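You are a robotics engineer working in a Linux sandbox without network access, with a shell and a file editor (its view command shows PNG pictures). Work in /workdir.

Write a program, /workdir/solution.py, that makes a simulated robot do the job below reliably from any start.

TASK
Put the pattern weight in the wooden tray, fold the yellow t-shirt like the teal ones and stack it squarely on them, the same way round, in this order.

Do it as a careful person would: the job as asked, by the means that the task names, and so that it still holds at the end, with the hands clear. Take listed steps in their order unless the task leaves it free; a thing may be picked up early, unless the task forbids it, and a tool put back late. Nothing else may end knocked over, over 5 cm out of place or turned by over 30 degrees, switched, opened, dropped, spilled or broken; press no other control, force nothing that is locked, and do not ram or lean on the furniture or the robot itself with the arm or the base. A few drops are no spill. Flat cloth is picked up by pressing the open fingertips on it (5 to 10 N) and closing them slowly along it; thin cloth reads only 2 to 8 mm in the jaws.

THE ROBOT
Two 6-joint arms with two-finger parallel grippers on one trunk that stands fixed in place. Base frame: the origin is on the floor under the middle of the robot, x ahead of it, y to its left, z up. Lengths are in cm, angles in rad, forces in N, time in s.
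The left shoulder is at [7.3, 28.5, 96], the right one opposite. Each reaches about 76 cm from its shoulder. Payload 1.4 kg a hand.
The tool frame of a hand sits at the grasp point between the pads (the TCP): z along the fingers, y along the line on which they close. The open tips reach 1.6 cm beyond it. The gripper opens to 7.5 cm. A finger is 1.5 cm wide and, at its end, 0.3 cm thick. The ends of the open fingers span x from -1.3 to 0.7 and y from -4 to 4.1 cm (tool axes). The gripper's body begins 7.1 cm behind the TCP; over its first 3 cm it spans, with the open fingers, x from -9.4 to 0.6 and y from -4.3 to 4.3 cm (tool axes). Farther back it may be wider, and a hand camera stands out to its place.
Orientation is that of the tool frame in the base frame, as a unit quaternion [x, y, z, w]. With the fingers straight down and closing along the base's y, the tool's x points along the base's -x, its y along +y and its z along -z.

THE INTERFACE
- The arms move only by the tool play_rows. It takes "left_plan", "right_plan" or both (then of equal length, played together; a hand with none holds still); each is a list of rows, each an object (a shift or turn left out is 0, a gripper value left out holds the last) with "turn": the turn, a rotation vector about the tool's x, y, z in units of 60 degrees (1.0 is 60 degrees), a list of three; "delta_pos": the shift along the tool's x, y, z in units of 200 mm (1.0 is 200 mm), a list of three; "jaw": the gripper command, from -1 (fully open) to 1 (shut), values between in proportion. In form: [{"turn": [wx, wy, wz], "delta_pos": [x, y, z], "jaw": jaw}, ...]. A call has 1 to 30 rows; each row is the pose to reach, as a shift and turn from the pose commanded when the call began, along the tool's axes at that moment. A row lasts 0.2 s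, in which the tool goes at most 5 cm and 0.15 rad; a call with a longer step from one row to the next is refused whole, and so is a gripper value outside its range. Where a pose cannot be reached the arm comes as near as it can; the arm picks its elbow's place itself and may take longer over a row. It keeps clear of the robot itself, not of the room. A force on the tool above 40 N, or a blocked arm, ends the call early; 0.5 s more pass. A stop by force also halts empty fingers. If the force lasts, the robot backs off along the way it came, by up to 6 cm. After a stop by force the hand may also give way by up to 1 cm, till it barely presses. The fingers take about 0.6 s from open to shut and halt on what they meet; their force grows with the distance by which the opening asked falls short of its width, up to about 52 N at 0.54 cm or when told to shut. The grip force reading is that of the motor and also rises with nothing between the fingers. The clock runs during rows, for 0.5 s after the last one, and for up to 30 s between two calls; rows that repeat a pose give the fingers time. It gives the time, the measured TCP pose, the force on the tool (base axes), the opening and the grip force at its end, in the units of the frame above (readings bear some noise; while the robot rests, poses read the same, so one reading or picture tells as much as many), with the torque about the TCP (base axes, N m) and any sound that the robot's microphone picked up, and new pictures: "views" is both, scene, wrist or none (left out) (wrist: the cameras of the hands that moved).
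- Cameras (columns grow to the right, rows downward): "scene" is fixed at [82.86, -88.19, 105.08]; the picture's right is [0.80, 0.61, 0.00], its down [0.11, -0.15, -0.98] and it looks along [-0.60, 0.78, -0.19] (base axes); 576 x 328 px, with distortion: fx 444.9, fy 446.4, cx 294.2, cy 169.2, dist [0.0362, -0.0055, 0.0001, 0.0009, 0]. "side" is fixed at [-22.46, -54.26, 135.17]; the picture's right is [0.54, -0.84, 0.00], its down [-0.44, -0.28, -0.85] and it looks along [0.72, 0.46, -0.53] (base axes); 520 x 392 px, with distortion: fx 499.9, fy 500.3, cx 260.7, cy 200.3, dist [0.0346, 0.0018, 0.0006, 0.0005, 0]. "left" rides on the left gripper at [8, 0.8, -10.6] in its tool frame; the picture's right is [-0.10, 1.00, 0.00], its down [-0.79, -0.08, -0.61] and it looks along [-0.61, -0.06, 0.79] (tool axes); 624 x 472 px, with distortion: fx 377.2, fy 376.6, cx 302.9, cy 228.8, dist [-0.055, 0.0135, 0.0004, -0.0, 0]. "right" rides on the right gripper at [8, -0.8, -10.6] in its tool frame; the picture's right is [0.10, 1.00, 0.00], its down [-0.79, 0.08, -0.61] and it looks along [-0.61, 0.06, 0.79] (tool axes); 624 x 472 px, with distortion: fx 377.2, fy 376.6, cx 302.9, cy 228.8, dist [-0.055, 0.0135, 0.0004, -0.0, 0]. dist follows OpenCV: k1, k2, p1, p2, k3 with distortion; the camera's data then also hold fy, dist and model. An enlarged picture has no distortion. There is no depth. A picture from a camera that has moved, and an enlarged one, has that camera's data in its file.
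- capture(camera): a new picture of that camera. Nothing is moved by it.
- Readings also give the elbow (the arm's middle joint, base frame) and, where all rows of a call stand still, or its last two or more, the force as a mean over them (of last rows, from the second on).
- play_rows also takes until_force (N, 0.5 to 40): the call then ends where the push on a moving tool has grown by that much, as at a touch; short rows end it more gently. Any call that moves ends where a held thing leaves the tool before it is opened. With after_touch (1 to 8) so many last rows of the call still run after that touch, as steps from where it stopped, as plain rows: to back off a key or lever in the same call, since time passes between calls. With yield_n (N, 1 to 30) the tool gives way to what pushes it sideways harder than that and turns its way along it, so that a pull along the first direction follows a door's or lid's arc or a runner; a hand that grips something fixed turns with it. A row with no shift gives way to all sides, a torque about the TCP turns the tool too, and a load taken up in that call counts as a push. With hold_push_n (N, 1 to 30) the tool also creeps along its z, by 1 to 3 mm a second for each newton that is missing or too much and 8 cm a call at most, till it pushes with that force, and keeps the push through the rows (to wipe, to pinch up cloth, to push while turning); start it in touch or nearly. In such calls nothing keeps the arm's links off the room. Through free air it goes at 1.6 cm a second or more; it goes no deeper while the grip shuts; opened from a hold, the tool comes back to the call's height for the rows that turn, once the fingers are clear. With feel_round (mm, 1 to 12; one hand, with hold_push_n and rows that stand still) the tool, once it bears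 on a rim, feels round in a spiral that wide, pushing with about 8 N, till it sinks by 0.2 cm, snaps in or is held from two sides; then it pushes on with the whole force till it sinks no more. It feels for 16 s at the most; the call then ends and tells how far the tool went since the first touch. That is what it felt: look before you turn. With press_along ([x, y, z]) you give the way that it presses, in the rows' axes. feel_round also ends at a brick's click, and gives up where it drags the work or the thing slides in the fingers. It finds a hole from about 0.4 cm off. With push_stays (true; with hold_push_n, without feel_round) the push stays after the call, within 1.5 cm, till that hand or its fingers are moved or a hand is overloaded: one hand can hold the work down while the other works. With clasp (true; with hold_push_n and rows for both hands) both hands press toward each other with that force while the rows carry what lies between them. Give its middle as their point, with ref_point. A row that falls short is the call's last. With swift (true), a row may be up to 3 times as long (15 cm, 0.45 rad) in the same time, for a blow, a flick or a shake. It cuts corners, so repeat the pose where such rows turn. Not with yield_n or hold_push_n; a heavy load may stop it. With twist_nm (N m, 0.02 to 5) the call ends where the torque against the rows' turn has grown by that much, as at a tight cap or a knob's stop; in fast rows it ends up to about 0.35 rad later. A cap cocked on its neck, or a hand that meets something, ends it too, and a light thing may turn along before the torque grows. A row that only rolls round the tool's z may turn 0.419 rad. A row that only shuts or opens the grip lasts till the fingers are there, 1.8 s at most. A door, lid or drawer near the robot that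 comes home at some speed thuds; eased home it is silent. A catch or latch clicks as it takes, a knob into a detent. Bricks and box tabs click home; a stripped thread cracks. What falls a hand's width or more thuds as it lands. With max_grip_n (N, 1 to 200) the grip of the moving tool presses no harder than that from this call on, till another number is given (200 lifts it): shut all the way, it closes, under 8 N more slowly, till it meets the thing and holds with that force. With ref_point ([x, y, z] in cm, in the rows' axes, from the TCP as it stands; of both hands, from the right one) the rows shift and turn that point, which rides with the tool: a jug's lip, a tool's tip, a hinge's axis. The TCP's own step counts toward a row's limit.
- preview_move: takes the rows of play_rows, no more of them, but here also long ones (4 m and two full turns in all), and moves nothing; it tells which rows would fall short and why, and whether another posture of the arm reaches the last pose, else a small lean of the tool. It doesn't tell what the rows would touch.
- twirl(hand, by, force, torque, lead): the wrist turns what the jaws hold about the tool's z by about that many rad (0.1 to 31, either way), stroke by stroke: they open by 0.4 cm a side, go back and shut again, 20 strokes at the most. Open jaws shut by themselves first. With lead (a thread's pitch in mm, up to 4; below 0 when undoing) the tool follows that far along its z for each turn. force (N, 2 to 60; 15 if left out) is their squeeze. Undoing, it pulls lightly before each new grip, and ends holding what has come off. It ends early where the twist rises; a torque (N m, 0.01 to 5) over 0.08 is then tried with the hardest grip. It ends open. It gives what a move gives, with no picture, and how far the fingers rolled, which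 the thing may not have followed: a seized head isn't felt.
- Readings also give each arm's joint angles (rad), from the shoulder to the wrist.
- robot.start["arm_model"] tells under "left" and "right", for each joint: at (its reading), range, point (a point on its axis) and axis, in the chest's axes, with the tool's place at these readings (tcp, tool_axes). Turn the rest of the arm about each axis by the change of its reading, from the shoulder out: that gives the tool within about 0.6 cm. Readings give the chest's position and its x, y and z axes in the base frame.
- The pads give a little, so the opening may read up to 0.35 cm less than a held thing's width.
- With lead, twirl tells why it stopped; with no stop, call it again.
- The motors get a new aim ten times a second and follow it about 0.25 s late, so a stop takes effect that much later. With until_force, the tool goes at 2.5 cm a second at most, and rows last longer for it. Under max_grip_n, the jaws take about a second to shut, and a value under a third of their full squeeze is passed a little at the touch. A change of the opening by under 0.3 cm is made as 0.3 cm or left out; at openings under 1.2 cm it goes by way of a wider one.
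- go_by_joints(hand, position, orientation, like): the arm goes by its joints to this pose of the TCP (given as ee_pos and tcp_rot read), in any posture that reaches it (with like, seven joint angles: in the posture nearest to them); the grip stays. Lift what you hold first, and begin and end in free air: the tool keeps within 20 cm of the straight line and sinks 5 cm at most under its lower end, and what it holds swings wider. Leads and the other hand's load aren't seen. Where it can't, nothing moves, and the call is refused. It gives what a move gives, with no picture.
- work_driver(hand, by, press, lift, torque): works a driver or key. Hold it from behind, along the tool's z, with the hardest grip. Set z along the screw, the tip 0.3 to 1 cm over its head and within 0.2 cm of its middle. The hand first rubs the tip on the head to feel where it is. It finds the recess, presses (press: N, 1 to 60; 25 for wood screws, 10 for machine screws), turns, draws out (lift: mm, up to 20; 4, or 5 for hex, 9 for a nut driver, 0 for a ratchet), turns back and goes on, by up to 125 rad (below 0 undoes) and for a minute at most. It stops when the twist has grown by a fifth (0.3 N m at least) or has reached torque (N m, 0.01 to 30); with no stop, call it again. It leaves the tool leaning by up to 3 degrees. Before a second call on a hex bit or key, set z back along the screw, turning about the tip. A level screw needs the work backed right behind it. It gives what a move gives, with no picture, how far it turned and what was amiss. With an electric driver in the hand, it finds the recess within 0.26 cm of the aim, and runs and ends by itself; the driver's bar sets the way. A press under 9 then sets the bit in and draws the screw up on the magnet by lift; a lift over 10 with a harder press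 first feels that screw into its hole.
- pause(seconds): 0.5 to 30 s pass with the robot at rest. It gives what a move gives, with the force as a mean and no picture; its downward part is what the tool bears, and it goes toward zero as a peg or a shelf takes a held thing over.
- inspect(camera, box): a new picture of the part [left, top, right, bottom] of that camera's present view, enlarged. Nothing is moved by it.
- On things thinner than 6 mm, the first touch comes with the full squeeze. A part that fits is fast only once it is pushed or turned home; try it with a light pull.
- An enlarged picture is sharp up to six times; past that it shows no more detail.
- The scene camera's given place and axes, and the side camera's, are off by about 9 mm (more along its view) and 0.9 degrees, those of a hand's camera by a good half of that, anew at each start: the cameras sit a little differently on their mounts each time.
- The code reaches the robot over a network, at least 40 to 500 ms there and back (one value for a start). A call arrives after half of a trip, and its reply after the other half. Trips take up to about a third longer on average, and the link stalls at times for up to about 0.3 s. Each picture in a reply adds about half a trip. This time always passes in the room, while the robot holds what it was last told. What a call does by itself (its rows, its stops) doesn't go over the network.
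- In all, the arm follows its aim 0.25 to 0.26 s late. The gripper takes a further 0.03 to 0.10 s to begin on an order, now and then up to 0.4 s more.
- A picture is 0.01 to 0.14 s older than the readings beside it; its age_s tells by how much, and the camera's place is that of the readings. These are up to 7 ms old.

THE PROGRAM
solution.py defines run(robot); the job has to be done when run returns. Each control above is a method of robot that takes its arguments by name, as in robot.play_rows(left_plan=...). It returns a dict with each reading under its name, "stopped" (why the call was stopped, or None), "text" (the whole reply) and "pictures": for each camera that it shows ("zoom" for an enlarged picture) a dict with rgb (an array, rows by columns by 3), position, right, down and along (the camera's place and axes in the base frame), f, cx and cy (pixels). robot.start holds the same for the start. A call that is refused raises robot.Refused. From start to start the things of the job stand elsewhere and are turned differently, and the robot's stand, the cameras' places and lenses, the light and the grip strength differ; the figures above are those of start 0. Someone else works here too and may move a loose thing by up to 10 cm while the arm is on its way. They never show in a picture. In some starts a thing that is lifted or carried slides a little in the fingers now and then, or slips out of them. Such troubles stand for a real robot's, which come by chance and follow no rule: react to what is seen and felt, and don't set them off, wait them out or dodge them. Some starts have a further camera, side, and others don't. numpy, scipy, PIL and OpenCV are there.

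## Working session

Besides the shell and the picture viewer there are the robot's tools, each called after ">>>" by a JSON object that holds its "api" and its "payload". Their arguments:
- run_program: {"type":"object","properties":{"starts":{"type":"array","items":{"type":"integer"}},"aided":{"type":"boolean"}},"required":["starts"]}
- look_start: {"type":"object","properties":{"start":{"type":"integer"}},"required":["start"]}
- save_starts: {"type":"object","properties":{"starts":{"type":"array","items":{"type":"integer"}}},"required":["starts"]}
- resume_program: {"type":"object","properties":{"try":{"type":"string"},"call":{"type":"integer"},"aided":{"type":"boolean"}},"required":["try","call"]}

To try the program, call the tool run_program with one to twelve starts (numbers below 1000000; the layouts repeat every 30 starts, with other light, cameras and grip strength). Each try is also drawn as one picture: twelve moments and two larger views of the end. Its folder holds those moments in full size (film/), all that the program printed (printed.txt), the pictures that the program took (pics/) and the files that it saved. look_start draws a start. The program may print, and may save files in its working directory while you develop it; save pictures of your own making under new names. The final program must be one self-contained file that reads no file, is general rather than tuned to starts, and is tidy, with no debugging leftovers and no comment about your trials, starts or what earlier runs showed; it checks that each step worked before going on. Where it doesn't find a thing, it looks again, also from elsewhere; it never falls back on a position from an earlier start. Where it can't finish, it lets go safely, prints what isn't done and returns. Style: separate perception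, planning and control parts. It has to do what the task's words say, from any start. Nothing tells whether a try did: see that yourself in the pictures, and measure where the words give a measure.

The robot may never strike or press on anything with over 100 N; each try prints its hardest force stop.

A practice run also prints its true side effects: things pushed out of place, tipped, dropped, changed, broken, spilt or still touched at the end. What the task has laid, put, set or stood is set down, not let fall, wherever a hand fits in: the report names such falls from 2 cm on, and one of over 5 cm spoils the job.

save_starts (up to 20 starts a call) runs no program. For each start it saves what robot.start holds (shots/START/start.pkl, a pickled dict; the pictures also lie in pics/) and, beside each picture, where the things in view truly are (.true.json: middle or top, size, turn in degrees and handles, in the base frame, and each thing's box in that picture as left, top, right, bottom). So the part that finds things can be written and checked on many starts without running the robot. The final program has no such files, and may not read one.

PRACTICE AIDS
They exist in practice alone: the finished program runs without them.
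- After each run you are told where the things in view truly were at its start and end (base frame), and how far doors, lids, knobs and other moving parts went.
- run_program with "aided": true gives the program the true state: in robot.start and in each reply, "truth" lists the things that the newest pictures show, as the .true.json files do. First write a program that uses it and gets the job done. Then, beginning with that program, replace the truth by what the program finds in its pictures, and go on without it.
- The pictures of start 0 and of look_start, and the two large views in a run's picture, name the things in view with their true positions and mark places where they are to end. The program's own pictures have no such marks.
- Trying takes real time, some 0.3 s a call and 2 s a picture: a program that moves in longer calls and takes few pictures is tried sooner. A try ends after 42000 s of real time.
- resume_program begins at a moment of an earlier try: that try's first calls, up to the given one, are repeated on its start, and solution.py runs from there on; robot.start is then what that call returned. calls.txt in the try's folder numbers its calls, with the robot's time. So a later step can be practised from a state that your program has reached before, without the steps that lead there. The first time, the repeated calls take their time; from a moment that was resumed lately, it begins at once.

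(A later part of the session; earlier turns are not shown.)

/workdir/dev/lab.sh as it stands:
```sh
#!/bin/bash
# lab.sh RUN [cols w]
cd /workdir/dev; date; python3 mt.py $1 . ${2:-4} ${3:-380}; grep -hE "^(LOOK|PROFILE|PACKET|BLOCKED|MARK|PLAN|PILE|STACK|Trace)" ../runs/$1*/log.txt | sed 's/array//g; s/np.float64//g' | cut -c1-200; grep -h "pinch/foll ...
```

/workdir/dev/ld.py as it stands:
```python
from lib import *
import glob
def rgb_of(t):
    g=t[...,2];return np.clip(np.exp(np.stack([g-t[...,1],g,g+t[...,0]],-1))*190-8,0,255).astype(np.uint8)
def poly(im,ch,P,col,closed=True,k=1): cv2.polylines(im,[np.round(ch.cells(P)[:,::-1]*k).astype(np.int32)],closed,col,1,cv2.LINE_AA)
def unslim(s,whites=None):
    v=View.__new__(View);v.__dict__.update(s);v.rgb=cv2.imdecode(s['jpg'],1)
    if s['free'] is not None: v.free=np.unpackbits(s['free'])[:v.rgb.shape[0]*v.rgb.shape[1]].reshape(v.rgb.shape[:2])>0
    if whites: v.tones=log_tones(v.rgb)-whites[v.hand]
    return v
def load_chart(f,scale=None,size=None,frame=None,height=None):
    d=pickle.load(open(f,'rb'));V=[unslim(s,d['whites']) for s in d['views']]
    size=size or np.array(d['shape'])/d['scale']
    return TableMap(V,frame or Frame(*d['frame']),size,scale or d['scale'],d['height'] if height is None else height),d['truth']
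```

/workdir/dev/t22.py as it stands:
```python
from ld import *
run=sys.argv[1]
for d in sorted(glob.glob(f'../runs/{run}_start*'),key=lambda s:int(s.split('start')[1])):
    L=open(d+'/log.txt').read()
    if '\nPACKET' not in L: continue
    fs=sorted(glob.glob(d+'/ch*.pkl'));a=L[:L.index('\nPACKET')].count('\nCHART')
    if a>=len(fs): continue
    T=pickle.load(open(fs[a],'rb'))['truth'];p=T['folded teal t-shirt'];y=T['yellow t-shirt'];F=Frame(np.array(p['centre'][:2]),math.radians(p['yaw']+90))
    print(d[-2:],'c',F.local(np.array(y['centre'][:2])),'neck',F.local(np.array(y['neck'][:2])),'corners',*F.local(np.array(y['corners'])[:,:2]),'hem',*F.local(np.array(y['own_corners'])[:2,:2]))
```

```bash
cd /workdir/dev; ./lab.sh 034 5 320; python3 t22.py 034
```

```text
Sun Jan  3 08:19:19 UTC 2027
5
LOOK (0.58, 3.4) -109 area 652
LOOK (0.55, 3.4) -110 area 620
PROFILE -0.3 37.3 2:8.0/8.8 6:8.0/8.8 12:7.1/8.4 18:8.6/9.3 22:8.5/9.1 26:8.8/8.7 30:8.8/8.4 33:8.9/8.1 35:8.1/8.1
LOOK (0.32, 3.8) -28 area 363
PLAN [ 37. -48.] 37 miss 59.4 [('r', 1, -4.0, 10.0)] 5
PILE [ 34.7 -38.9] -9 [18.5 16.8] t(35.1 -39.8 -9) 0(35.4 -39.7 -10)
PLAN [ 34.7 -38.9] -9 miss 40.8 [('r', 1, 4.0, 3.0)] 5
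PILE [ 34.9 -36.2] 4 [18.5 16.9] t(35.3 -37.1 4) 0(35.7 -36.7 3)
PLAN [ 34.9 -36.2] 4 miss 37.1 [('r', 1, 0.0, 10.0)] 4
PILE [ 34.1 -26.6] 6 [18.5 16.9] t(34.5 -27.4 6) 0(34.9 -26.9 5)
PLAN [ 34.1 -26.6] 6 miss 27.1 [('r', 1, 0.0, 10.0)] 3
PILE [ 32.9 -17.3] 7 [18.4 16.8] t(33.5 -17.9 8) 0(33.9 -17.3 6)
PLAN [ 32.9 -17.3] 7 miss 17.2 [('r', 1, 0.0, 10.0)] 2
PILE [31.7 -8. ] 10 [18.8 17. ] t(32.3 -8.6 9) 0(32.6 -8.0 8)
PLAN [31.7 -8. ] 10 miss 8.5 [('r', 1, -1.3, 8.0)] 1
PILE [31.3 -0.9] -3 [18.5 16.8] t(32.1 -1.5 -3) 0(32.4 -1.4 -4)
PILE [31.3 -0.9] -3 [18.6 16.8] t(32.1 -1.5 -3) 0(32.4 -1.4 -4)
PACKET 72 [53.1  0.1] 0 [19.  20.6] PILE [31.3 -0.9] -3 [18.6 16.8] t(32.1 -1.5 -3) 0(32.4 -1.4 -4)
LOOK (0.33, 7.0) -34 area 361
PLAN [31.3 -0.9] -3 miss 71.2 [('l', 3, 0.0, 10.0)] 5
PILE [ 30.5 -11.2] -5 [18.6 21.1] t(31.4 -11.4 -4) 0(31.8 -11.3 -5)
PLAN [ 30.5 -11.2] -5 miss 57.3 [('r', 3, 1.3, 10.0)] 4
PILE [ 30.4 -21.9] 7 [19.2 20.9] t(31.4 -22.0 8) 0(31.7 -21.5 8)
PLAN [ 30.4 -21.9] 7 miss 39.1 [('r', 3, 0.0, 10.0)] 3
PILE [ 31.7 -32.4] 6 [19.  21.1] t(32.4 -32.6 7) 0(32.6 -32.1 7)
PLAN [ 31.7 -32.4] 6 miss 24.9 [('r', 3, 0.0, 6.0)] 2
PILE [ 31.9 -38.9] 6 [19.  20.8] t(32.6 -39.2 6) 0(32.9 -38.6 6)
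PLAN [ 31.9 -38.9] 6 miss 15.9 [('r', 3, 2.6, 10.0)] 1
PILE [ 35.3 -48.2] 34 [19.1 20.8] t(35.7 -48.3 35) 0(35.6 -48.5 34)
LOOK (0.33, 7.0) -34 area 355
|r |l  w0.00|r  w0.40|l  w0.23|r |l  w0.47|r  w0.57
t7 c [-1.4  -0.07] neck [ 8.14 -0.57] corners [-9.99 -9.94] [  6.47 -10.68] [8.   9.83] [-8.94 10.15] hem [7.68 6.41] [ 5.46 -6.82]
```

View /workdir/tmp/m.png

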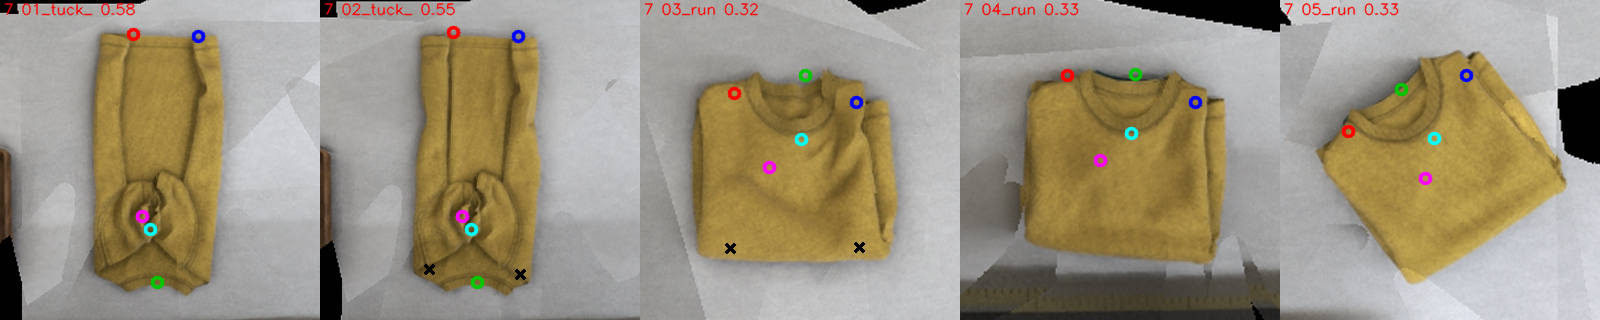

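```bash
cd /workdir/dev; wc -l src/*.py; ls; cat build.sh; cat y2.py
```

```text
    20 src/a_head.py
   170 src/b_kin.py
   169 src/c_calib.py
   292 src/d_map.py
   170 src/e_shirt.py
   281 src/f_plan.py
   144 src/f_push.py
   104 src/f_shirt.py
   172 src/g_ctrl.py
    68 src/g_hands.py
   217 src/h_job.py
   103 src/i_spread.py
    61 src/j_fold.py
    98 src/k_stack.py
  2069 total
a1.py
a2.py
a3.py
ba0.py
ba1.py
ba2.py
ba3.py
base.py
build.sh
c1.py
c2.py
c3.py
c4.py
chk.py
e1.py
e2.py
e3.py
e4.py
ed.py
fake.py
harness.py
kin0.py
l1.py
l2.py
l3.py
lab.sh
lab0.py
lab1.py
lay.py
lays.py
ld.py
lib.py
mf.py
mkstate.py
mm.py
mont.py
ms.py
mt.py
ortho.py
p1.py
p2.py
rep.sh
show.py
src
src_v1
src_v2
src_v3
src_v4
st
sv.py
sv0.py
sv1.py
t0.py
t1.py
t10.py
t11.py
t12.py
t13.py
t14.py
t15.py
t16.py
t17.py
t18.py
t19.py
t2.py
t20.py
t21.py
t22.py
t23.py
t3.py
t4.py
t5.py
t6.py
t7.py
t8.py
t9.py
x1.py
x2.py
x3.py
x4.py
x5.py
x6.py
x7.py
y1.py
y2.py
y3.py
y4.py
y5.py
y6.py
#!/bin/bash
cd /workdir/dev; if [ -z "$1" ]; then cat src/*.py > ../solution.py; else cat src/*.py harness.py "$@" > ../solution.py; fi; python3 -c "compile(open('/workdir/solution.py').read(),'s','exec')"
def body(robot):
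    b = Bench(robot); b.survey()
    if not dry(robot): WeightStep(b).run()
    else:
        WeightStep(b).move_on(); b.weight = b.tray.frame.origin
        robot.weight = False; ClothHands.stretch = lambda *a: None; ClothHands.holding = lambda s: HANDS
    b.site = choose_site(b.table, [b.tray, b.pile]); log('site', b.site)
    if dry(robot):
        F = Frame(b.site.world((38.5, 0)), b.site.angle + math.pi); robot.paint(F.world(PATTERN.outline)); lie = Lie.fitted(b.see_cloth(b.site.world((19, 0)), 26, 5), F.angle)
        _t, _r = FoldStep.tuck_in, FoldStep.roll_collar
        FoldStep.tuck_in = lambda s, l: (robot.paint(F.world([(0, 9), (36, 9), (38.5, 4), (38.5, -4), (36, -9), (0, -9)])), _t(s, l))[1]
        FoldStep.roll_collar = lambda s, l: (_r(s, l), robot.paint(F.world([(-2.8, 8.7), (16.2, 8.7), (16.2, -8.7), (-2.8, -8.7)])))
        def fp(s, g, h): b.pile = Box(g, PILE_SIZE); s.loaded and robot.paint(b.pile.corners())
        StackStep.follow_pile = fp
    else: lie = SpreadStep(b).run()
    log('MARK flat', DEV.n)
    StackStep(b).run(FoldStep(b).run(lie))
def run(robot): devrun(robot, body)
```

```bash
cd /workdir/dev; cat src/j_fold.py src/k_stack.py
```

```text
class FoldStep:
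    """Folds the spread shirt: both sides in, then the collar's half over onto the hem's."""
    FOLD_LINE, SLEEVE_SHIFT, SLEEVE_ARC = 9.2, 0.5, 0.76
    WIDEST, SWEEP_TO, SWEEP_HEIGHT = 9.2, 6.0, 0.4
    GRIP_APART, COLLAR_TO = 13.2, 1.0

    def __init__(self, bench):
        self.bench, self.arms, self.reach, self.hands = bench, bench.arms, bench.reach, ClothHands(bench.arms)

    def run(self, lie):
        """Gives the folded shirt's box, which points to its collar."""
        for side in (1, -1):
            self.fold_sleeve(lie, side)
        self.roll_collar(self.tuck_in(lie))
        patch = self.bench.see_cloth(lie.frame.world((8, 0)), 13, 3, 1.5)
        return square_up(patch.outline, lie.frame.angle - math.pi)

    def fold_sleeve(self, lie, side):
        """Take a sleeve by its very tip and lay it across the back, which turns that whole side over."""
        place = lie.patch.inner_point(lie.frame.world(lie.extent(side, 22, 31) * (1, side)), 0.7)
        along, across = lie.frame.local(place)
        goal = lie.frame.world((along + self.SLEEVE_SHIFT, 2 * side * self.FOLD_LINE - across))
        poses = single_pinch(self.reach, [place], bearing(lie.across))
        goals = dict.fromkeys(poses, goal)
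        poses = self.hands.pinch(poses, 2.6, goals, drawn=1.0)
        profile = arc_profile(max(self.SLEEVE_ARC * (abs(across) - self.FOLD_LINE), 7.5))
        self.hands.carry(carry_over(poses, goals, profile, 0.8, 0.6), 14, settle=1)
        self.hands.release(list(poses), 1.6)

    def tuck_in(self, lie):
        """Roll in what still stands out at the sides; gives how the strip lies then."""
        for sweeps in itertools.count():
            strip = Lie(self.bench.see_cloth(lie.frame.world((20, 0)), 21, 3, 1.0), lie.frame).centred()
            bands = {along: [strip.extent(-SIDE[hand], along - 4, along + 3)[1] for hand in HANDS] for along in (4.0, 11.0, 18.0)}
            along = max(bands, key=lambda along: max(bands[along]) - 0.05 * along)
            if max(bands[along]) - 0.05 * along < self.WIDEST - 0.3 or sweeps == 4:
                return strip
            self.sweep(strip, along, dict(zip(HANDS, bands[along])))

    def sweep(self, strip, along, widths):
        """Stroke inward from both sides with shut fingertips; where a side is narrow enough, they only back it."""
        def at(across, height):
            return {hand: Pose(at_height(strip.frame.world((along, -SIDE[hand] * across[hand])), height),
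                               bearing(-strip.along), 0.35, SIDE[hand] * 0.2) for hand in HANDS}

        starts = {hand: width + 1.8 for hand, width in widths.items()}
        ends = {hand: self.SWEEP_TO if width > self.WIDEST - 0.6 else width for hand, width in widths.items()}
        self.arms.go(at(starts, 7), 0.0, settle=1)
        self.arms.glide([at(starts, self.SWEEP_HEIGHT)], 10, settle=1)
        self.arms.glide([at(ends, self.SWEEP_HEIGHT)], 6, settle=1)
        self.arms.shift(HANDS, 8 * UP)

    def roll_collar(self, strip):
        across = {hand: -SIDE[hand] * self.GRIP_APART / 2 for hand in HANDS}
        places = {hand: strip.patch.exit(strip.frame.world((26, y)), strip.along, 24) - 1.6 * strip.along for hand, y in across.items()}
        goals = {hand: strip.frame.world((self.COLLAR_TO, y)) for hand, y in across.items()}
        poses = self.hands.pinch(edge_pinches(self.reach, places, bearing(-strip.along)), 3.0, goals)
        self.hands.carry(carry_over(poses, goals, roll_profile(6.5), 3.0), 14, settle=1)
        self.hands.release(HANDS, 2.5)


class PileMover:
    """Slides the teal pile over the table: to where both hands reach it, and back to its place."""
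    FAR, NEAR = 47.0, 41.0

    def __init__(self, bench):
        self.bench, self.arms, self.pusher = bench, bench.arms, Pusher(bench.reach)
        self.loaded = False
        patch = bench.see('the teal pile', find_teal, bench.pile.frame.origin, 15, 3, PILE_HEIGHT - 1)
        bench.pile = turned_to_collar(patch.chart.views, patch.outline, PILE_HEIGHT, bench.table.angle)
        self.home = bench.pile.frame

    def look(self, guess, count=2, hands=HANDS):
        find, height = functools.partial(find_teal, loaded=self.loaded), PILE_HEIGHT + (0.5 if self.loaded else -1)
        self.bench.pile = square_up(self.bench.see('the teal pile', find, guess.origin, 13, count, height, hands).outline, guess.angle)

    def fetch(self, goal, obstacles):
        self.draw_near()
        return self.slide(miss_of(goal, 0.8, 0.08), obstacles)

    def put_back(self):
        return self.slide(miss_of(self.home, 1.2, 0.1), [])

    def draw_near(self):
        """If no hand can get behind the pile, draw it nearer with the fingertips pressed on its top."""
        arms, frame = self.arms, self.bench.pile.frame
        hand = min(HANDS, key=lambda hand: reach_distance(hand, frame.origin))
        distance, away = reach_distance(hand, frame.origin), outward(hand, frame.origin)
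        if distance < self.FAR:
            return

        def at(nearer, height):
            return {hand: Pose(at_height(frame.origin - (5 + nearer) * heading(away), height), away, 0.3)}

        way = distance - self.NEAR
        arms.rest([other_hand(hand)])
        arms.go(at(0, 12), 6.5, settle=1)
        arms.glide([at(0, PILE_HEIGHT + 1.5)], 12)
        arms.glide([at(0, 0)], 4, settle=1)
        arms.glide([at(way, 0), at(way - 1, 2), at(way - 2, PILE_HEIGHT + 1)], 8)
        arms.shift([hand], 7 * UP)
        self.look(Frame(frame.origin - (way - 2) * heading(away), frame.angle), 2, [hand])

    def slide(self, miss, obstacles):
        """Push the pile, looking after each push, until it misses its goal by little; gives that miss."""
        bench, arms = self.bench, self.arms
        crowding = crowding_of(bench.table, self.home, [bench.tray, *obstacles])
        for _ in range(16):
            frame = bench.pile.frame
            strokes = self.pusher.plan(frame, miss, crowding) if miss(state_of(frame)) > 0.6 else []
            if not strokes:
                break
            hand, rows = strokes[0].hand, self.pusher.rows(frame, strokes[0])
            back = rows[-3][hand].tip - rows[-1][hand].tip
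            arms.rest([other_hand(hand)])
            arms.go(shifted(rows[0], 10 * UP), 0.0, settle=1)
            arms.glide(rows[:1], 14)
            arms.follow(rows[1:], settle=1)
            arms.glide([shifted(rows[-1], back), shifted(rows[-1], back + 10 * UP)], 15)
            self.look(self.pusher.outcome(frame, strokes[0]), 2, [hand])
        return miss(state_of(bench.pile.frame))


class StackStep:
    """Has the pile slid up to the folded shirt, draws the shirt onto it and has it slid back."""
    GAP, GRIP_APART, GRIP_INSET, LIFT = 1.7, 13.2, 1.3, 13.0

    def __init__(self, bench):
        self.bench, self.arms, self.reach, self.hands = bench, bench.arms, bench.reach, ClothHands(bench.arms)
        self.mover = PileMover(bench)

    def run(self, packet):
        bench = self.bench
        goal = Frame(packet.frame.world((-(packet.size[0] + PILE_SIZE[0]) / 2 - self.GAP, 0)), packet.frame.angle)
        self.mover.fetch(goal, [packet])
        self.mover.look(bench.pile.frame, 3)
        self.draw_on(packet)
        self.mover.loaded = True
        bench.see_cloth(bench.pile.frame.origin, 13, 3, PILE_HEIGHT + 1.5)
        self.mover.put_back()
        bench.see_cloth(bench.pile.frame.origin, 13, 3, PILE_HEIGHT + 1.5)
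        self.arms.rest()

    def draw_on(self, packet):
        """Lift the folded shirt by its fold and draw it onto the pile."""
        pile, grip = self.bench.pile.frame, self.GRIP_INSET - packet.size[0] / 2
        places = {hand: packet.frame.world((grip, SIDE[hand] * self.GRIP_APART / 2)) for hand in HANDS}
        inward = {hand: place + heading(packet.frame.angle) for hand, place in places.items()}
        poses = self.hands.pinch(edge_pinches(self.reach, places, packet.frame.angle), 4.0, inward, 9.0)

        def at(frame, along, height):
            return {hand: Pose(at_height(frame.world((along, SIDE[hand] * self.GRIP_APART / 2)), height),
                               pose.yaw + wrap(frame.angle - packet.frame.angle), pose.tilt, pose.lean) for hand, pose in poses.items()}

        self.hands.carry([at(packet.frame, grip, 3), at(packet.frame, grip - 1, 0.7 * self.LIFT), at(pile, 5, self.LIFT),
                          at(pile, -2, self.LIFT - 1), at(pile, grip + 1.5, PILE_HEIGHT + 4), at(pile, grip, PILE_HEIGHT + 0.8)], 10, settle=1)
        self.hands.release(HANDS, 2.5)
```

```bash
cd /workdir/dev; cat src/h_job.py src/i_spread.py src/g_hands.py
```

```text
# ======================================================================================
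# The job
# ======================================================================================

class Bench:
    """The robot at its table: looks around, and knows where the things last stood."""

    def __init__(self, robot):
        self.arms = Arms(robot)
        self.eyes = self.reach = self.viewpoints = None
        self.table = self.tray = self.pile = self.weight = self.cloth = self.site = None

    def survey(self):
        """Look over the whole table, calibrate the arms on these pictures and find the things."""
        arms, views = self.arms, []
        arms.rest()
        for postures in SURVEY:
            arms.travel({hand: mirrored(hand, posture) for hand, posture in zip(HANDS, postures)},
                        JAW_OPEN, settle=4, views='wrist')
            arms.learn_friction()
            views += [arms.view(hand) for hand in HANDS]
        arms.rest()
        self.settle_in(views)

    def settle_in(self, views):
        self.eyes = Eyes(views)
        self.reach = self.arms.reach = Reach(self.eyes.models)
        chart = TableMap([self.eyes.prepare(view) for view in views], Frame(np.array([50.0, -8.0]), 0.0), (96, 156), 3, 1.0)
        self.weight = find_weight(chart)
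        cloth, teal = find_cloth(chart, [(self.weight, WEIGHT_RADIUS + 0.5)]), find_teal(chart)
        self.cloth = Patch(chart, cloth)
        self.table = find_table(chart, self.cloth.middle)
        self.tray = find_tray(chart, self.table)
        self.pile = fit_box(chart.outline(teal))
        self.viewpoints = Viewpoints(self.eyes, self.has_room)

    def has_room(self, points):
        """Whether these points of a hand stay over the part of the table that is in use, and off the trunk."""
        local = self.table.local(points[:, :2])
        ends = self.table.local([self.tray.frame.origin, self.pile.frame.origin])[:, 1]
        return bool(local[:, 0].max() < 55 and ends.min() - 30 < local[:, 1].min() and local[:, 1].max() < ends.max() + 20
                    and points[:, 0].min() > 14)

    def let_go(self):
        """Open the hands that are down at the table and raise them."""
        arms = self.arms
        low = [hand for hand in HANDS if arms.tip(hand)[2] < TABLE_Z + 12]
        if low:
            arms.jaws(low, JAW_OPEN, settle=1)
            arms.pose.update({hand: self.reach.pose(hand, arms.aim[hand]) for hand in low})
            arms.shift(low, 12 * UP)
        if arms.adrift:
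            arms.rest()

    def photograph(self, centre, radius, count, hands=HANDS):
        """Views of a disc on the table, taken with one hand at a time."""
        chosen, views = self.viewpoints.choose(centre, radius, count, hands), []
        for hand in sorted(hands, key=lambda hand: -length(self.arms.aim[hand] - REST[hand])):
            postures = [q for who, q in chosen if who == hand]
            while postures:
                self.arms.rest([other_hand(hand)])
                postures.sort(key=lambda q: length(q - self.arms.aim[hand]))
                self.arms.travel({hand: postures.pop(0)}, JAW_OPEN, settle=4, views='wrist')
                views.append(self.eyes.prepare(self.arms.view(hand)))
        return views

    def chart(self, centre, radius, count, height, scale=5, hands=HANDS):
        views = self.photograph(centre, radius, count, hands)
        return TableMap(views, Frame(np.array(centre, float), self.table.angle), (2 * radius + 12,) * 2, scale, height)

    def see(self, name, find, centre, radius, count, height, hands=HANDS):
        """A thing's patch, sought ever more widely until the whole of it is seen."""
        for _ in range(4):
            chart = self.chart(centre, radius, count, height, 6 if radius < 35 else 3, hands)
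            mask = find(chart)
            if mask is not None:
                inside = np.pad(chart.seen[1:-1, 1:-1], 1) | (self.table.local(chart.places)[..., 0] < 0)
                if (grown(mask, 2) & ~inside).sum() < 4 * chart.scale:
                    return Patch(chart, mask)
                centre = chart.places[mask].mean(0)
            radius, count, hands = radius + (6 if mask is not None else 18), count + 2, HANDS
        raise Unfinished(f'{name} is lost from sight')

    def see_cloth(self, centre, radius, count, height=0.8):
        find = functools.partial(find_cloth, leave_out=[(self.weight, WEIGHT_RADIUS + 1)])
        self.cloth = self.see('the yellow t-shirt', find, centre, radius, count, height)
        return self.cloth


class WeightStep:
    """Puts the pattern weight in the tray, by way of a spot in the middle if no arm reaches both."""
    EASY_TILT, MOST_TILT = 0.5, 0.73
    TRAY_FLOOR, TRAY_RIM = 0.5, 2.2
    GRIP_HEIGHT, CARRY_HEIGHT, USUAL_SAG = 0.25, 1.5, 1.0

    def __init__(self, bench):
        self.bench, self.arms, self.reach = bench, bench.arms, bench.reach

    def run(self):
        bench = self.bench
        for _ in range(8):
            if bench.tray.distance(bench.weight) < -WEIGHT_RADIUS:
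                return
            try:
                self.move_on()
            except Blocked:
                bench.let_go()
            self.look_again()
        raise Unfinished('the pattern weight is not in the tray')

    def look_again(self):
        bench = self.bench
        for radius, count in ((16, 3), (30, 6), (45, 10)):
            chart = bench.chart(bench.weight, radius, count, 1.0, 4)
            weight = find_weight(chart)
            if weight is not None:
                bench.weight = weight
                if length(weight - bench.tray.frame.origin) > 8:
                    chart = bench.chart(bench.tray.frame.origin, 20, 3, 1.0, 4)
                bench.tray = find_tray(chart, bench.table) or bench.tray
                return
        raise Unfinished('the pattern weight is lost from sight')

    def strain(self, hand, tilt, height, place):
        return self.reach.strains({hand: Pose(at_height(place, height), outward(hand, place), tilt)}).max()

    def tilts(self, hand, place):
        """The tilts with which this hand can work at this place while the other one rests."""
        return {tilt for tilt in np.arange(-0.4, self.MOST_TILT, 0.02) if not any(self.strain(hand, tilt, height, place) for height in (0, 5))}

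    def move_on(self):
        """Carry the weight to the tray, or to where it can be taken anew for that."""
        bench = self.bench
        terrain = Terrain(bench.table, [(bench.cloth.distance, 7.0), (bench.pile.distance, 4.2), (bench.tray.distance, self.TRAY_RIM)])
        handover = terrain.handover(bench.weight)
        spots = bench.tray.frame.world([(x * (bench.tray.size[0] / 2 - 5.5), 0) for x in (0, -1, 1)])
        options = []
        for hand in HANDS:
            taking = self.tilts(hand, bench.weight)
            for goals in (spots, [handover] * (length(handover - bench.weight) > 6)):
                ways = [(abs(tilt) + 0.03 * length(goal - goals[0]), tilt, goal) for goal in goals for tilt in taking & self.tilts(hand, goal)]
                if ways:
                    cost, tilt, goal = min(ways, key=lambda way: way[0])
                    places, heights = terrain.route(bench.weight, goal, functools.partial(self.strain, hand, tilt, 2.0))
                    cost += self.EASY_TILT * (goals is not spots) + 0.15 * max(heights.max() - self.TRAY_RIM, 0)
                    options.append((cost, hand, tilt, places, heights, goals is spots))
        if not options:
            raise Unfinished('the pattern weight or its tray is out of reach')
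        _, hand, tilt, *way = min(options, key=lambda option: option[0])
        if self.pick_up(hand, tilt):
            self.carry(hand, *way)

    def sight(self, hand):
        """The hand's present picture as a map of what lies around its fingers."""
        view = self.bench.eyes.prepare(self.arms.view(hand))
        return TableMap([view], Frame(self.arms.tip(hand)[:2], 0.0), (30, 30), 8, 0.7)

    def pick_up(self, hand, tilt):
        bench, arms = self.bench, self.arms

        def above(height):
            return {hand: Pose(at_height(bench.weight, height), outward(hand, bench.weight), tilt)}

        arms.rest([other_hand(hand)])
        arms.go(above(12), JAW_OPEN)
        for height in (8.0, 4.5):
            for _ in range(3):
                arms.glide([above(height)], settle=3, views='wrist')
                seen = find_weight(self.sight(hand))
                if seen is None:
                    return False
                moved, bench.weight = length(seen - bench.weight), seen
                if moved < 1.2:
                    break
        arms.glide([above(self.GRIP_HEIGHT)], 6.0, settle=2)
        arms.jaws([hand], 0.0, settle=1)
        if self.holds(hand):
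            return True
        bench.let_go()
        return False

    def holds(self, hand):
        return abs(self.arms.opening(hand) - 2 * WEIGHT_RADIUS + 0.2) < 0.7

    def carry(self, hand, places, heights, into_tray):
        bench, arms = self.bench, self.arms
        held, grip = arms.pose[hand], arms.tip(hand)[2] - TABLE_Z

        def over(place, height):
            return {hand: Pose(at_height(place, grip + height), outward(hand, place), held.tilt)}

        track = [over(place, height + self.CARRY_HEIGHT) for place, height in zip(places, heights)]
        sag = self.USUAL_SAG
        arms.glide([shifted(track[0], sag * UP)], 6.0)
        for first in range(0, len(track), 6):
            bench.weight = arms.tip(hand)[:2]
            if not self.holds(hand):
                return bench.let_go()
            sag = np.clip((sag + arms.pose[hand].tip[2] - arms.tip(hand)[2]) / 2, 0.5, 2.0)
            arms.follow([shifted(poses, sag * UP) for poses in track[first:first + 6]])
        floor = self.TRAY_FLOOR if into_tray else 0.0
        if into_tray and not self.is_over_tray(hand):
            back = np.flatnonzero(heights == heights.min())[-1]
            arms.follow([shifted(poses, sag * UP) for poses in track[back:][::-1]])
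            places, floor = places[:back + 1], 0.0
        bench.weight = places[-1]
        arms.glide([over(places[-1], floor - 0.25)], 4.0, settle=1)
        return bench.let_go()

    def is_over_tray(self, hand):
        """Whether there is wood all around the held weight, as far as the hand's camera sees."""
        self.arms.play({hand: [self.arms.aim[hand]]}, settle=1, views='wrist')
        chart = self.sight(hand)
        near = chart.seen & (np.linalg.norm(chart.places - self.arms.tip(hand)[:2], axis=-1) < 4.0)
        return is_bare(chart.tones)[near].sum() < 0.1 * near.sum() + 1


class SpreadStep:
    """Lays the shirt out flat and face down with its collar toward the robot, hanging it by each end in turn."""
    OPENING, INSET = 4.0, 1.3
    HEM_DROP, SHOULDER_DROP, CLEARANCE = 37.3, 34.2, 4.0
    HEAP_AREA, ROUGH_FIT, GOOD_FIT = 450.0, 42.0, 58.0
    ROUNDS = 20

    def __init__(self, bench):
        self.bench, self.arms, self.reach, self.hands = bench, bench.arms, bench.reach, ClothHands(bench.arms)
        self.site = bench.site
        self.middle = self.site.world((PATTERN.LENGTH / 2, 0))

    def run(self):
        """Gives how the shirt lies once it is ready to be folded."""
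        held = None
        for tried in range(self.ROUNDS):
            patch = self.bench.see_cloth(*((self.middle, 26, 5) if held else (self.bench.cloth.middle, 18, 3)))
            lie = Lie.fitted(patch, self.site.angle + math.pi)
            if held == 'hem' and self.is_ready(lie, tried / self.ROUNDS):
                return lie
            try:
                held = self.lay_again(lie, held)
            except Blocked:
                self.hands.put_down(self.middle)
                held = None
        raise Unfinished('the yellow t-shirt would not lie flat')

    def is_ready(self, lie, patience):
        """Whether the shirt lies smooth and face down with both sleeves showing; more is let pass as patience runs out."""
        sleeves = min(lie.extent(side, 21, 29)[1] for side in (1, -1))
        return (lie.score > 72 - 15 * patience and lie.cover() > 0.98 and lie.creases() < 0.01 + 0.1 * patience
                and sleeves > 15.5 - 4 * patience and abs(wrap(lie.frame.angle - math.pi - self.site.angle)) < 0.2 and not lie.is_face_up())

    def lay_again(self, lie, held):
        """Hang the shirt by the end that was not held last, and lay it; gives the end that is held now."""
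        end = 'hem' if held == 'shoulders' else 'shoulders'
        patch = lie.patch
        if lie.score > (self.ROUGH_FIT if held == 'hem' else self.GOOD_FIT):
            places = [lie.hem_corner(side) if end == 'hem' else lie.shoulder(side) for side in (-1, 1)]
            if lie.score > self.GOOD_FIT:
                grips = dict(zip(HANDS, places[::-1] if lie.is_face_up() else places))
            else:
                grips = uncrossed(places)
        elif held and patch.area > self.HEAP_AREA:
            grips = uncrossed(end_corners(patch, self.site.angle + (end == 'shoulders') * math.pi))
        else:
            end, grips = 'shoulders', dict(zip(HANDS, far_corners(patch)))
        if abs(pair_frame(grips).angle) > 1.7:
            grips = self.hand_over(grips)
        span = self.take(grips)
        self.push_out(span) if end == 'hem' else self.drag_in(span, held is None)
        return end

    def take(self, grips):
        """Pinch the cloth near a place per hand and lift it a little."""
        bench = self.bench
        on_table = bench.table.local(bench.cloth.chart.places)[..., 0] > 1.5
        places = {hand: bench.cloth.inner_point(place, self.INSET, on_table) for hand, place in grips.items()}
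        angle = pair_frame(places).angle
        poses = pinch_poses(self.reach, places, angle + math.pi / 2, 1.2 if abs(angle) < 1 else 0.3)
        poses = self.hands.pinch(poses, self.OPENING, dict.fromkeys(HANDS, bench.cloth.middle), 10.0)
        span = Span(poses)
        span.width = max(span.width - 0.5, 18)
        self.hands.carry([shifted(poses, 5 * UP)], 25)
        return span

    def hand_over(self, grips):
        """Turn two places that the arms would have to cross for until they lie one behind the other; gives them then."""
        span = self.take({other_hand(hand): place for hand, place in grips.items()})
        turn = 1.45 if span.frame.local(self.bench.cloth.middle)[0] < 0 else -1.45
        spot = Frame(np.array([max(44, self.bench.table.origin[0] + 15), np.clip(self.middle[1] + 3, -6, 6)]), turn)
        halfway = Frame(spot.origin + (3, -9), (span.frame.angle + turn) / 2)
        self.hands.carry([span.loosely_at(between(halfway, spot, share), height) for share, height in ((0, 14), (0.6, 8), (0.9, 2), (1, 0))],
                         25, settle=1)
        grips = {other_hand(hand): self.arms.tip(hand)[:2] for hand in HANDS}
        self.hands.release(HANDS, self.OPENING)
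        self.bench.see_cloth(spot.origin, 18, 3)
        return grips

    def drag_in(self, span, from_heap):
        """Lay the shirt from far to near, its hem first."""
        drop = self.SHOULDER_DROP
        last = span.limit(self.reach, self.site, np.arange(PATTERN.LENGTH - drop - 3 * from_heap, 15, 0.5), 0, 0.45)
        first = span.limit(self.reach, self.site, np.arange(last + drop + 12, 20, -1.0), drop + self.CLEARANCE, 1.45)
        self.lay(span, first, last, drop)

    def push_out(self, span):
        """Lay the shirt from near to far, its collar first."""
        drop = self.HEM_DROP
        last = span.limit(self.reach, self.site, np.arange(drop, 20, -0.5), 0, 0.72)
        first = span.limit(self.reach, self.site, np.arange(21 - self.site.origin[0], 15, 1.0), drop + self.CLEARANCE, 1.0)
        self.lay(span, first, last, drop)

    def lay(self, span, first, last, drop):
        site, top, way = self.site, drop + self.CLEARANCE, np.sign(last - first)
        start = Frame(site.world((first, 0)), site.angle)
        self.hands.carry([span.loosely_at(between(span.frame, start, 0.4), 0.6 * top), span.at(site, first, top)], 35, settle=1)
        self.hands.stretch(span, site, first, top)
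        path = [(first + 0.5 * way, drop + 1), (first + 3 * way, drop - 3), (last - 2.5 * way, 1.5), (last, 0.0)]
        self.hands.carry([span.at(site, along, height) for along, height in path], 25, settle=1)
        self.hands.release(HANDS, self.OPENING)


class ClothHands:
    """Pinches, stretches and releases cloth."""
    PRESS, LEAST_HELD, MOST_HELD = 1.0, 0.06, 2.5

    def __init__(self, arms):
        self.arms = arms

    def holding(self):
        return [hand for hand in HANDS if self.LEAST_HELD < self.arms.opening(hand) < self.MOST_HELD]

    def pinch(self, poses, opening, toward, rise=7.0, drawn=0.0):
        """Take the cloth at these poses, and give those in which it is held.

        A hand that misses tries again a little toward a place; drawn moves the hands that way as they shut.
        """
        arms, poses = self.arms, dict(poses)
        arms.rest([hand for hand in HANDS if hand not in poses])
        arms.go(shifted(poses, rise * UP), opening, settle=1)
        inward = {hand: np.append(unit(toward[hand] - pose.tip[:2]), 0) for hand, pose in poses.items()}
        empty = list(poses)
        for attempt in range(5):
            if attempt:
                self.release(empty, opening, rise)
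                poses.update({hand: poses[hand].moved(opening / 5 * inward[hand]) for hand in empty})
            heights = [0.75 * rise, 0.3 * rise + 0.8, 1.2, 0.7, 0.1, -self.PRESS / 2, -self.PRESS, -self.PRESS]
            arms.follow([{hand: poses[hand].moved(height * UP) for hand in empty} for height in heights], stiffness=Reach.LEVEL)
            shares = [0.2, 0.4, 0.6, 0.8, 1, 1, 1] if drawn else [0.5, 1, 1, 1]
            arms.follow([{hand: poses[hand].moved(share * drawn * inward[hand] - (self.PRESS + 0.2 * (i % 2 == 0)) * UP) for hand in empty}
                         for i, share in enumerate(shares)], [opening * (1 - share) for share in shares[:shares.index(1) + 1]], Reach.LEVEL)
            empty = [hand for hand in poses if hand not in self.holding()]
            if not empty:
                return {hand: pose.moved(drawn * inward[hand]) for hand, pose in poses.items()}
        raise Blocked('a hand has not caught the cloth')

    def carry(self, stations, speed, **options):
        self.arms.glide(stations, speed, **options)
        if set(stations[0]) - set(self.holding()):
            raise Blocked('the cloth has left a hand')

    def release(self, hands, opening, rise=10.0):
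        self.arms.jaws(hands, opening)
        self.arms.shift(hands, rise * UP, 30)

    def stretch(self, span, frame, along, height):
        """Draw the hands apart until the cloth between them is taut, and keep that width."""
        for _ in range(8):
            measured = length(self.arms.tip('left') - self.arms.tip('right'))
            if span.width - measured > 1.2:
                break
            span.width += 3.5
            self.carry([span.at(frame, along, height)], 20)
        span.width = measured + 0.3

    def put_down(self, spot):
        """After a mishap: lower what is still held, onto this spot if it hangs, and let go."""
        arms, held = self.arms, self.holding()
        for hand in HANDS:
            arms.pose[hand] = arms.reach.pose(hand, arms.aim[hand])
        if len(held) == 1 and arms.tip(held[0])[2] > TABLE_Z + 12:
            arms.clear([other_hand(held[0])])
            arms.go({held[0]: Pose(at_height(spot, arms.tip(held[0])[2] - TABLE_Z), outward(held[0], spot), 0.3)})
            arms.glide([{held[0]: Pose(at_height(spot, 3), outward(held[0], spot))}])
        elif held:
            arms.glide([{hand: Pose(at_height(arms.pose[hand].tip, min(arms.pose[hand].tip[2] - TABLE_Z, 3)), *arms.pose[hand].angles())
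                         for hand in held}])
        arms.clear(HANDS)
```

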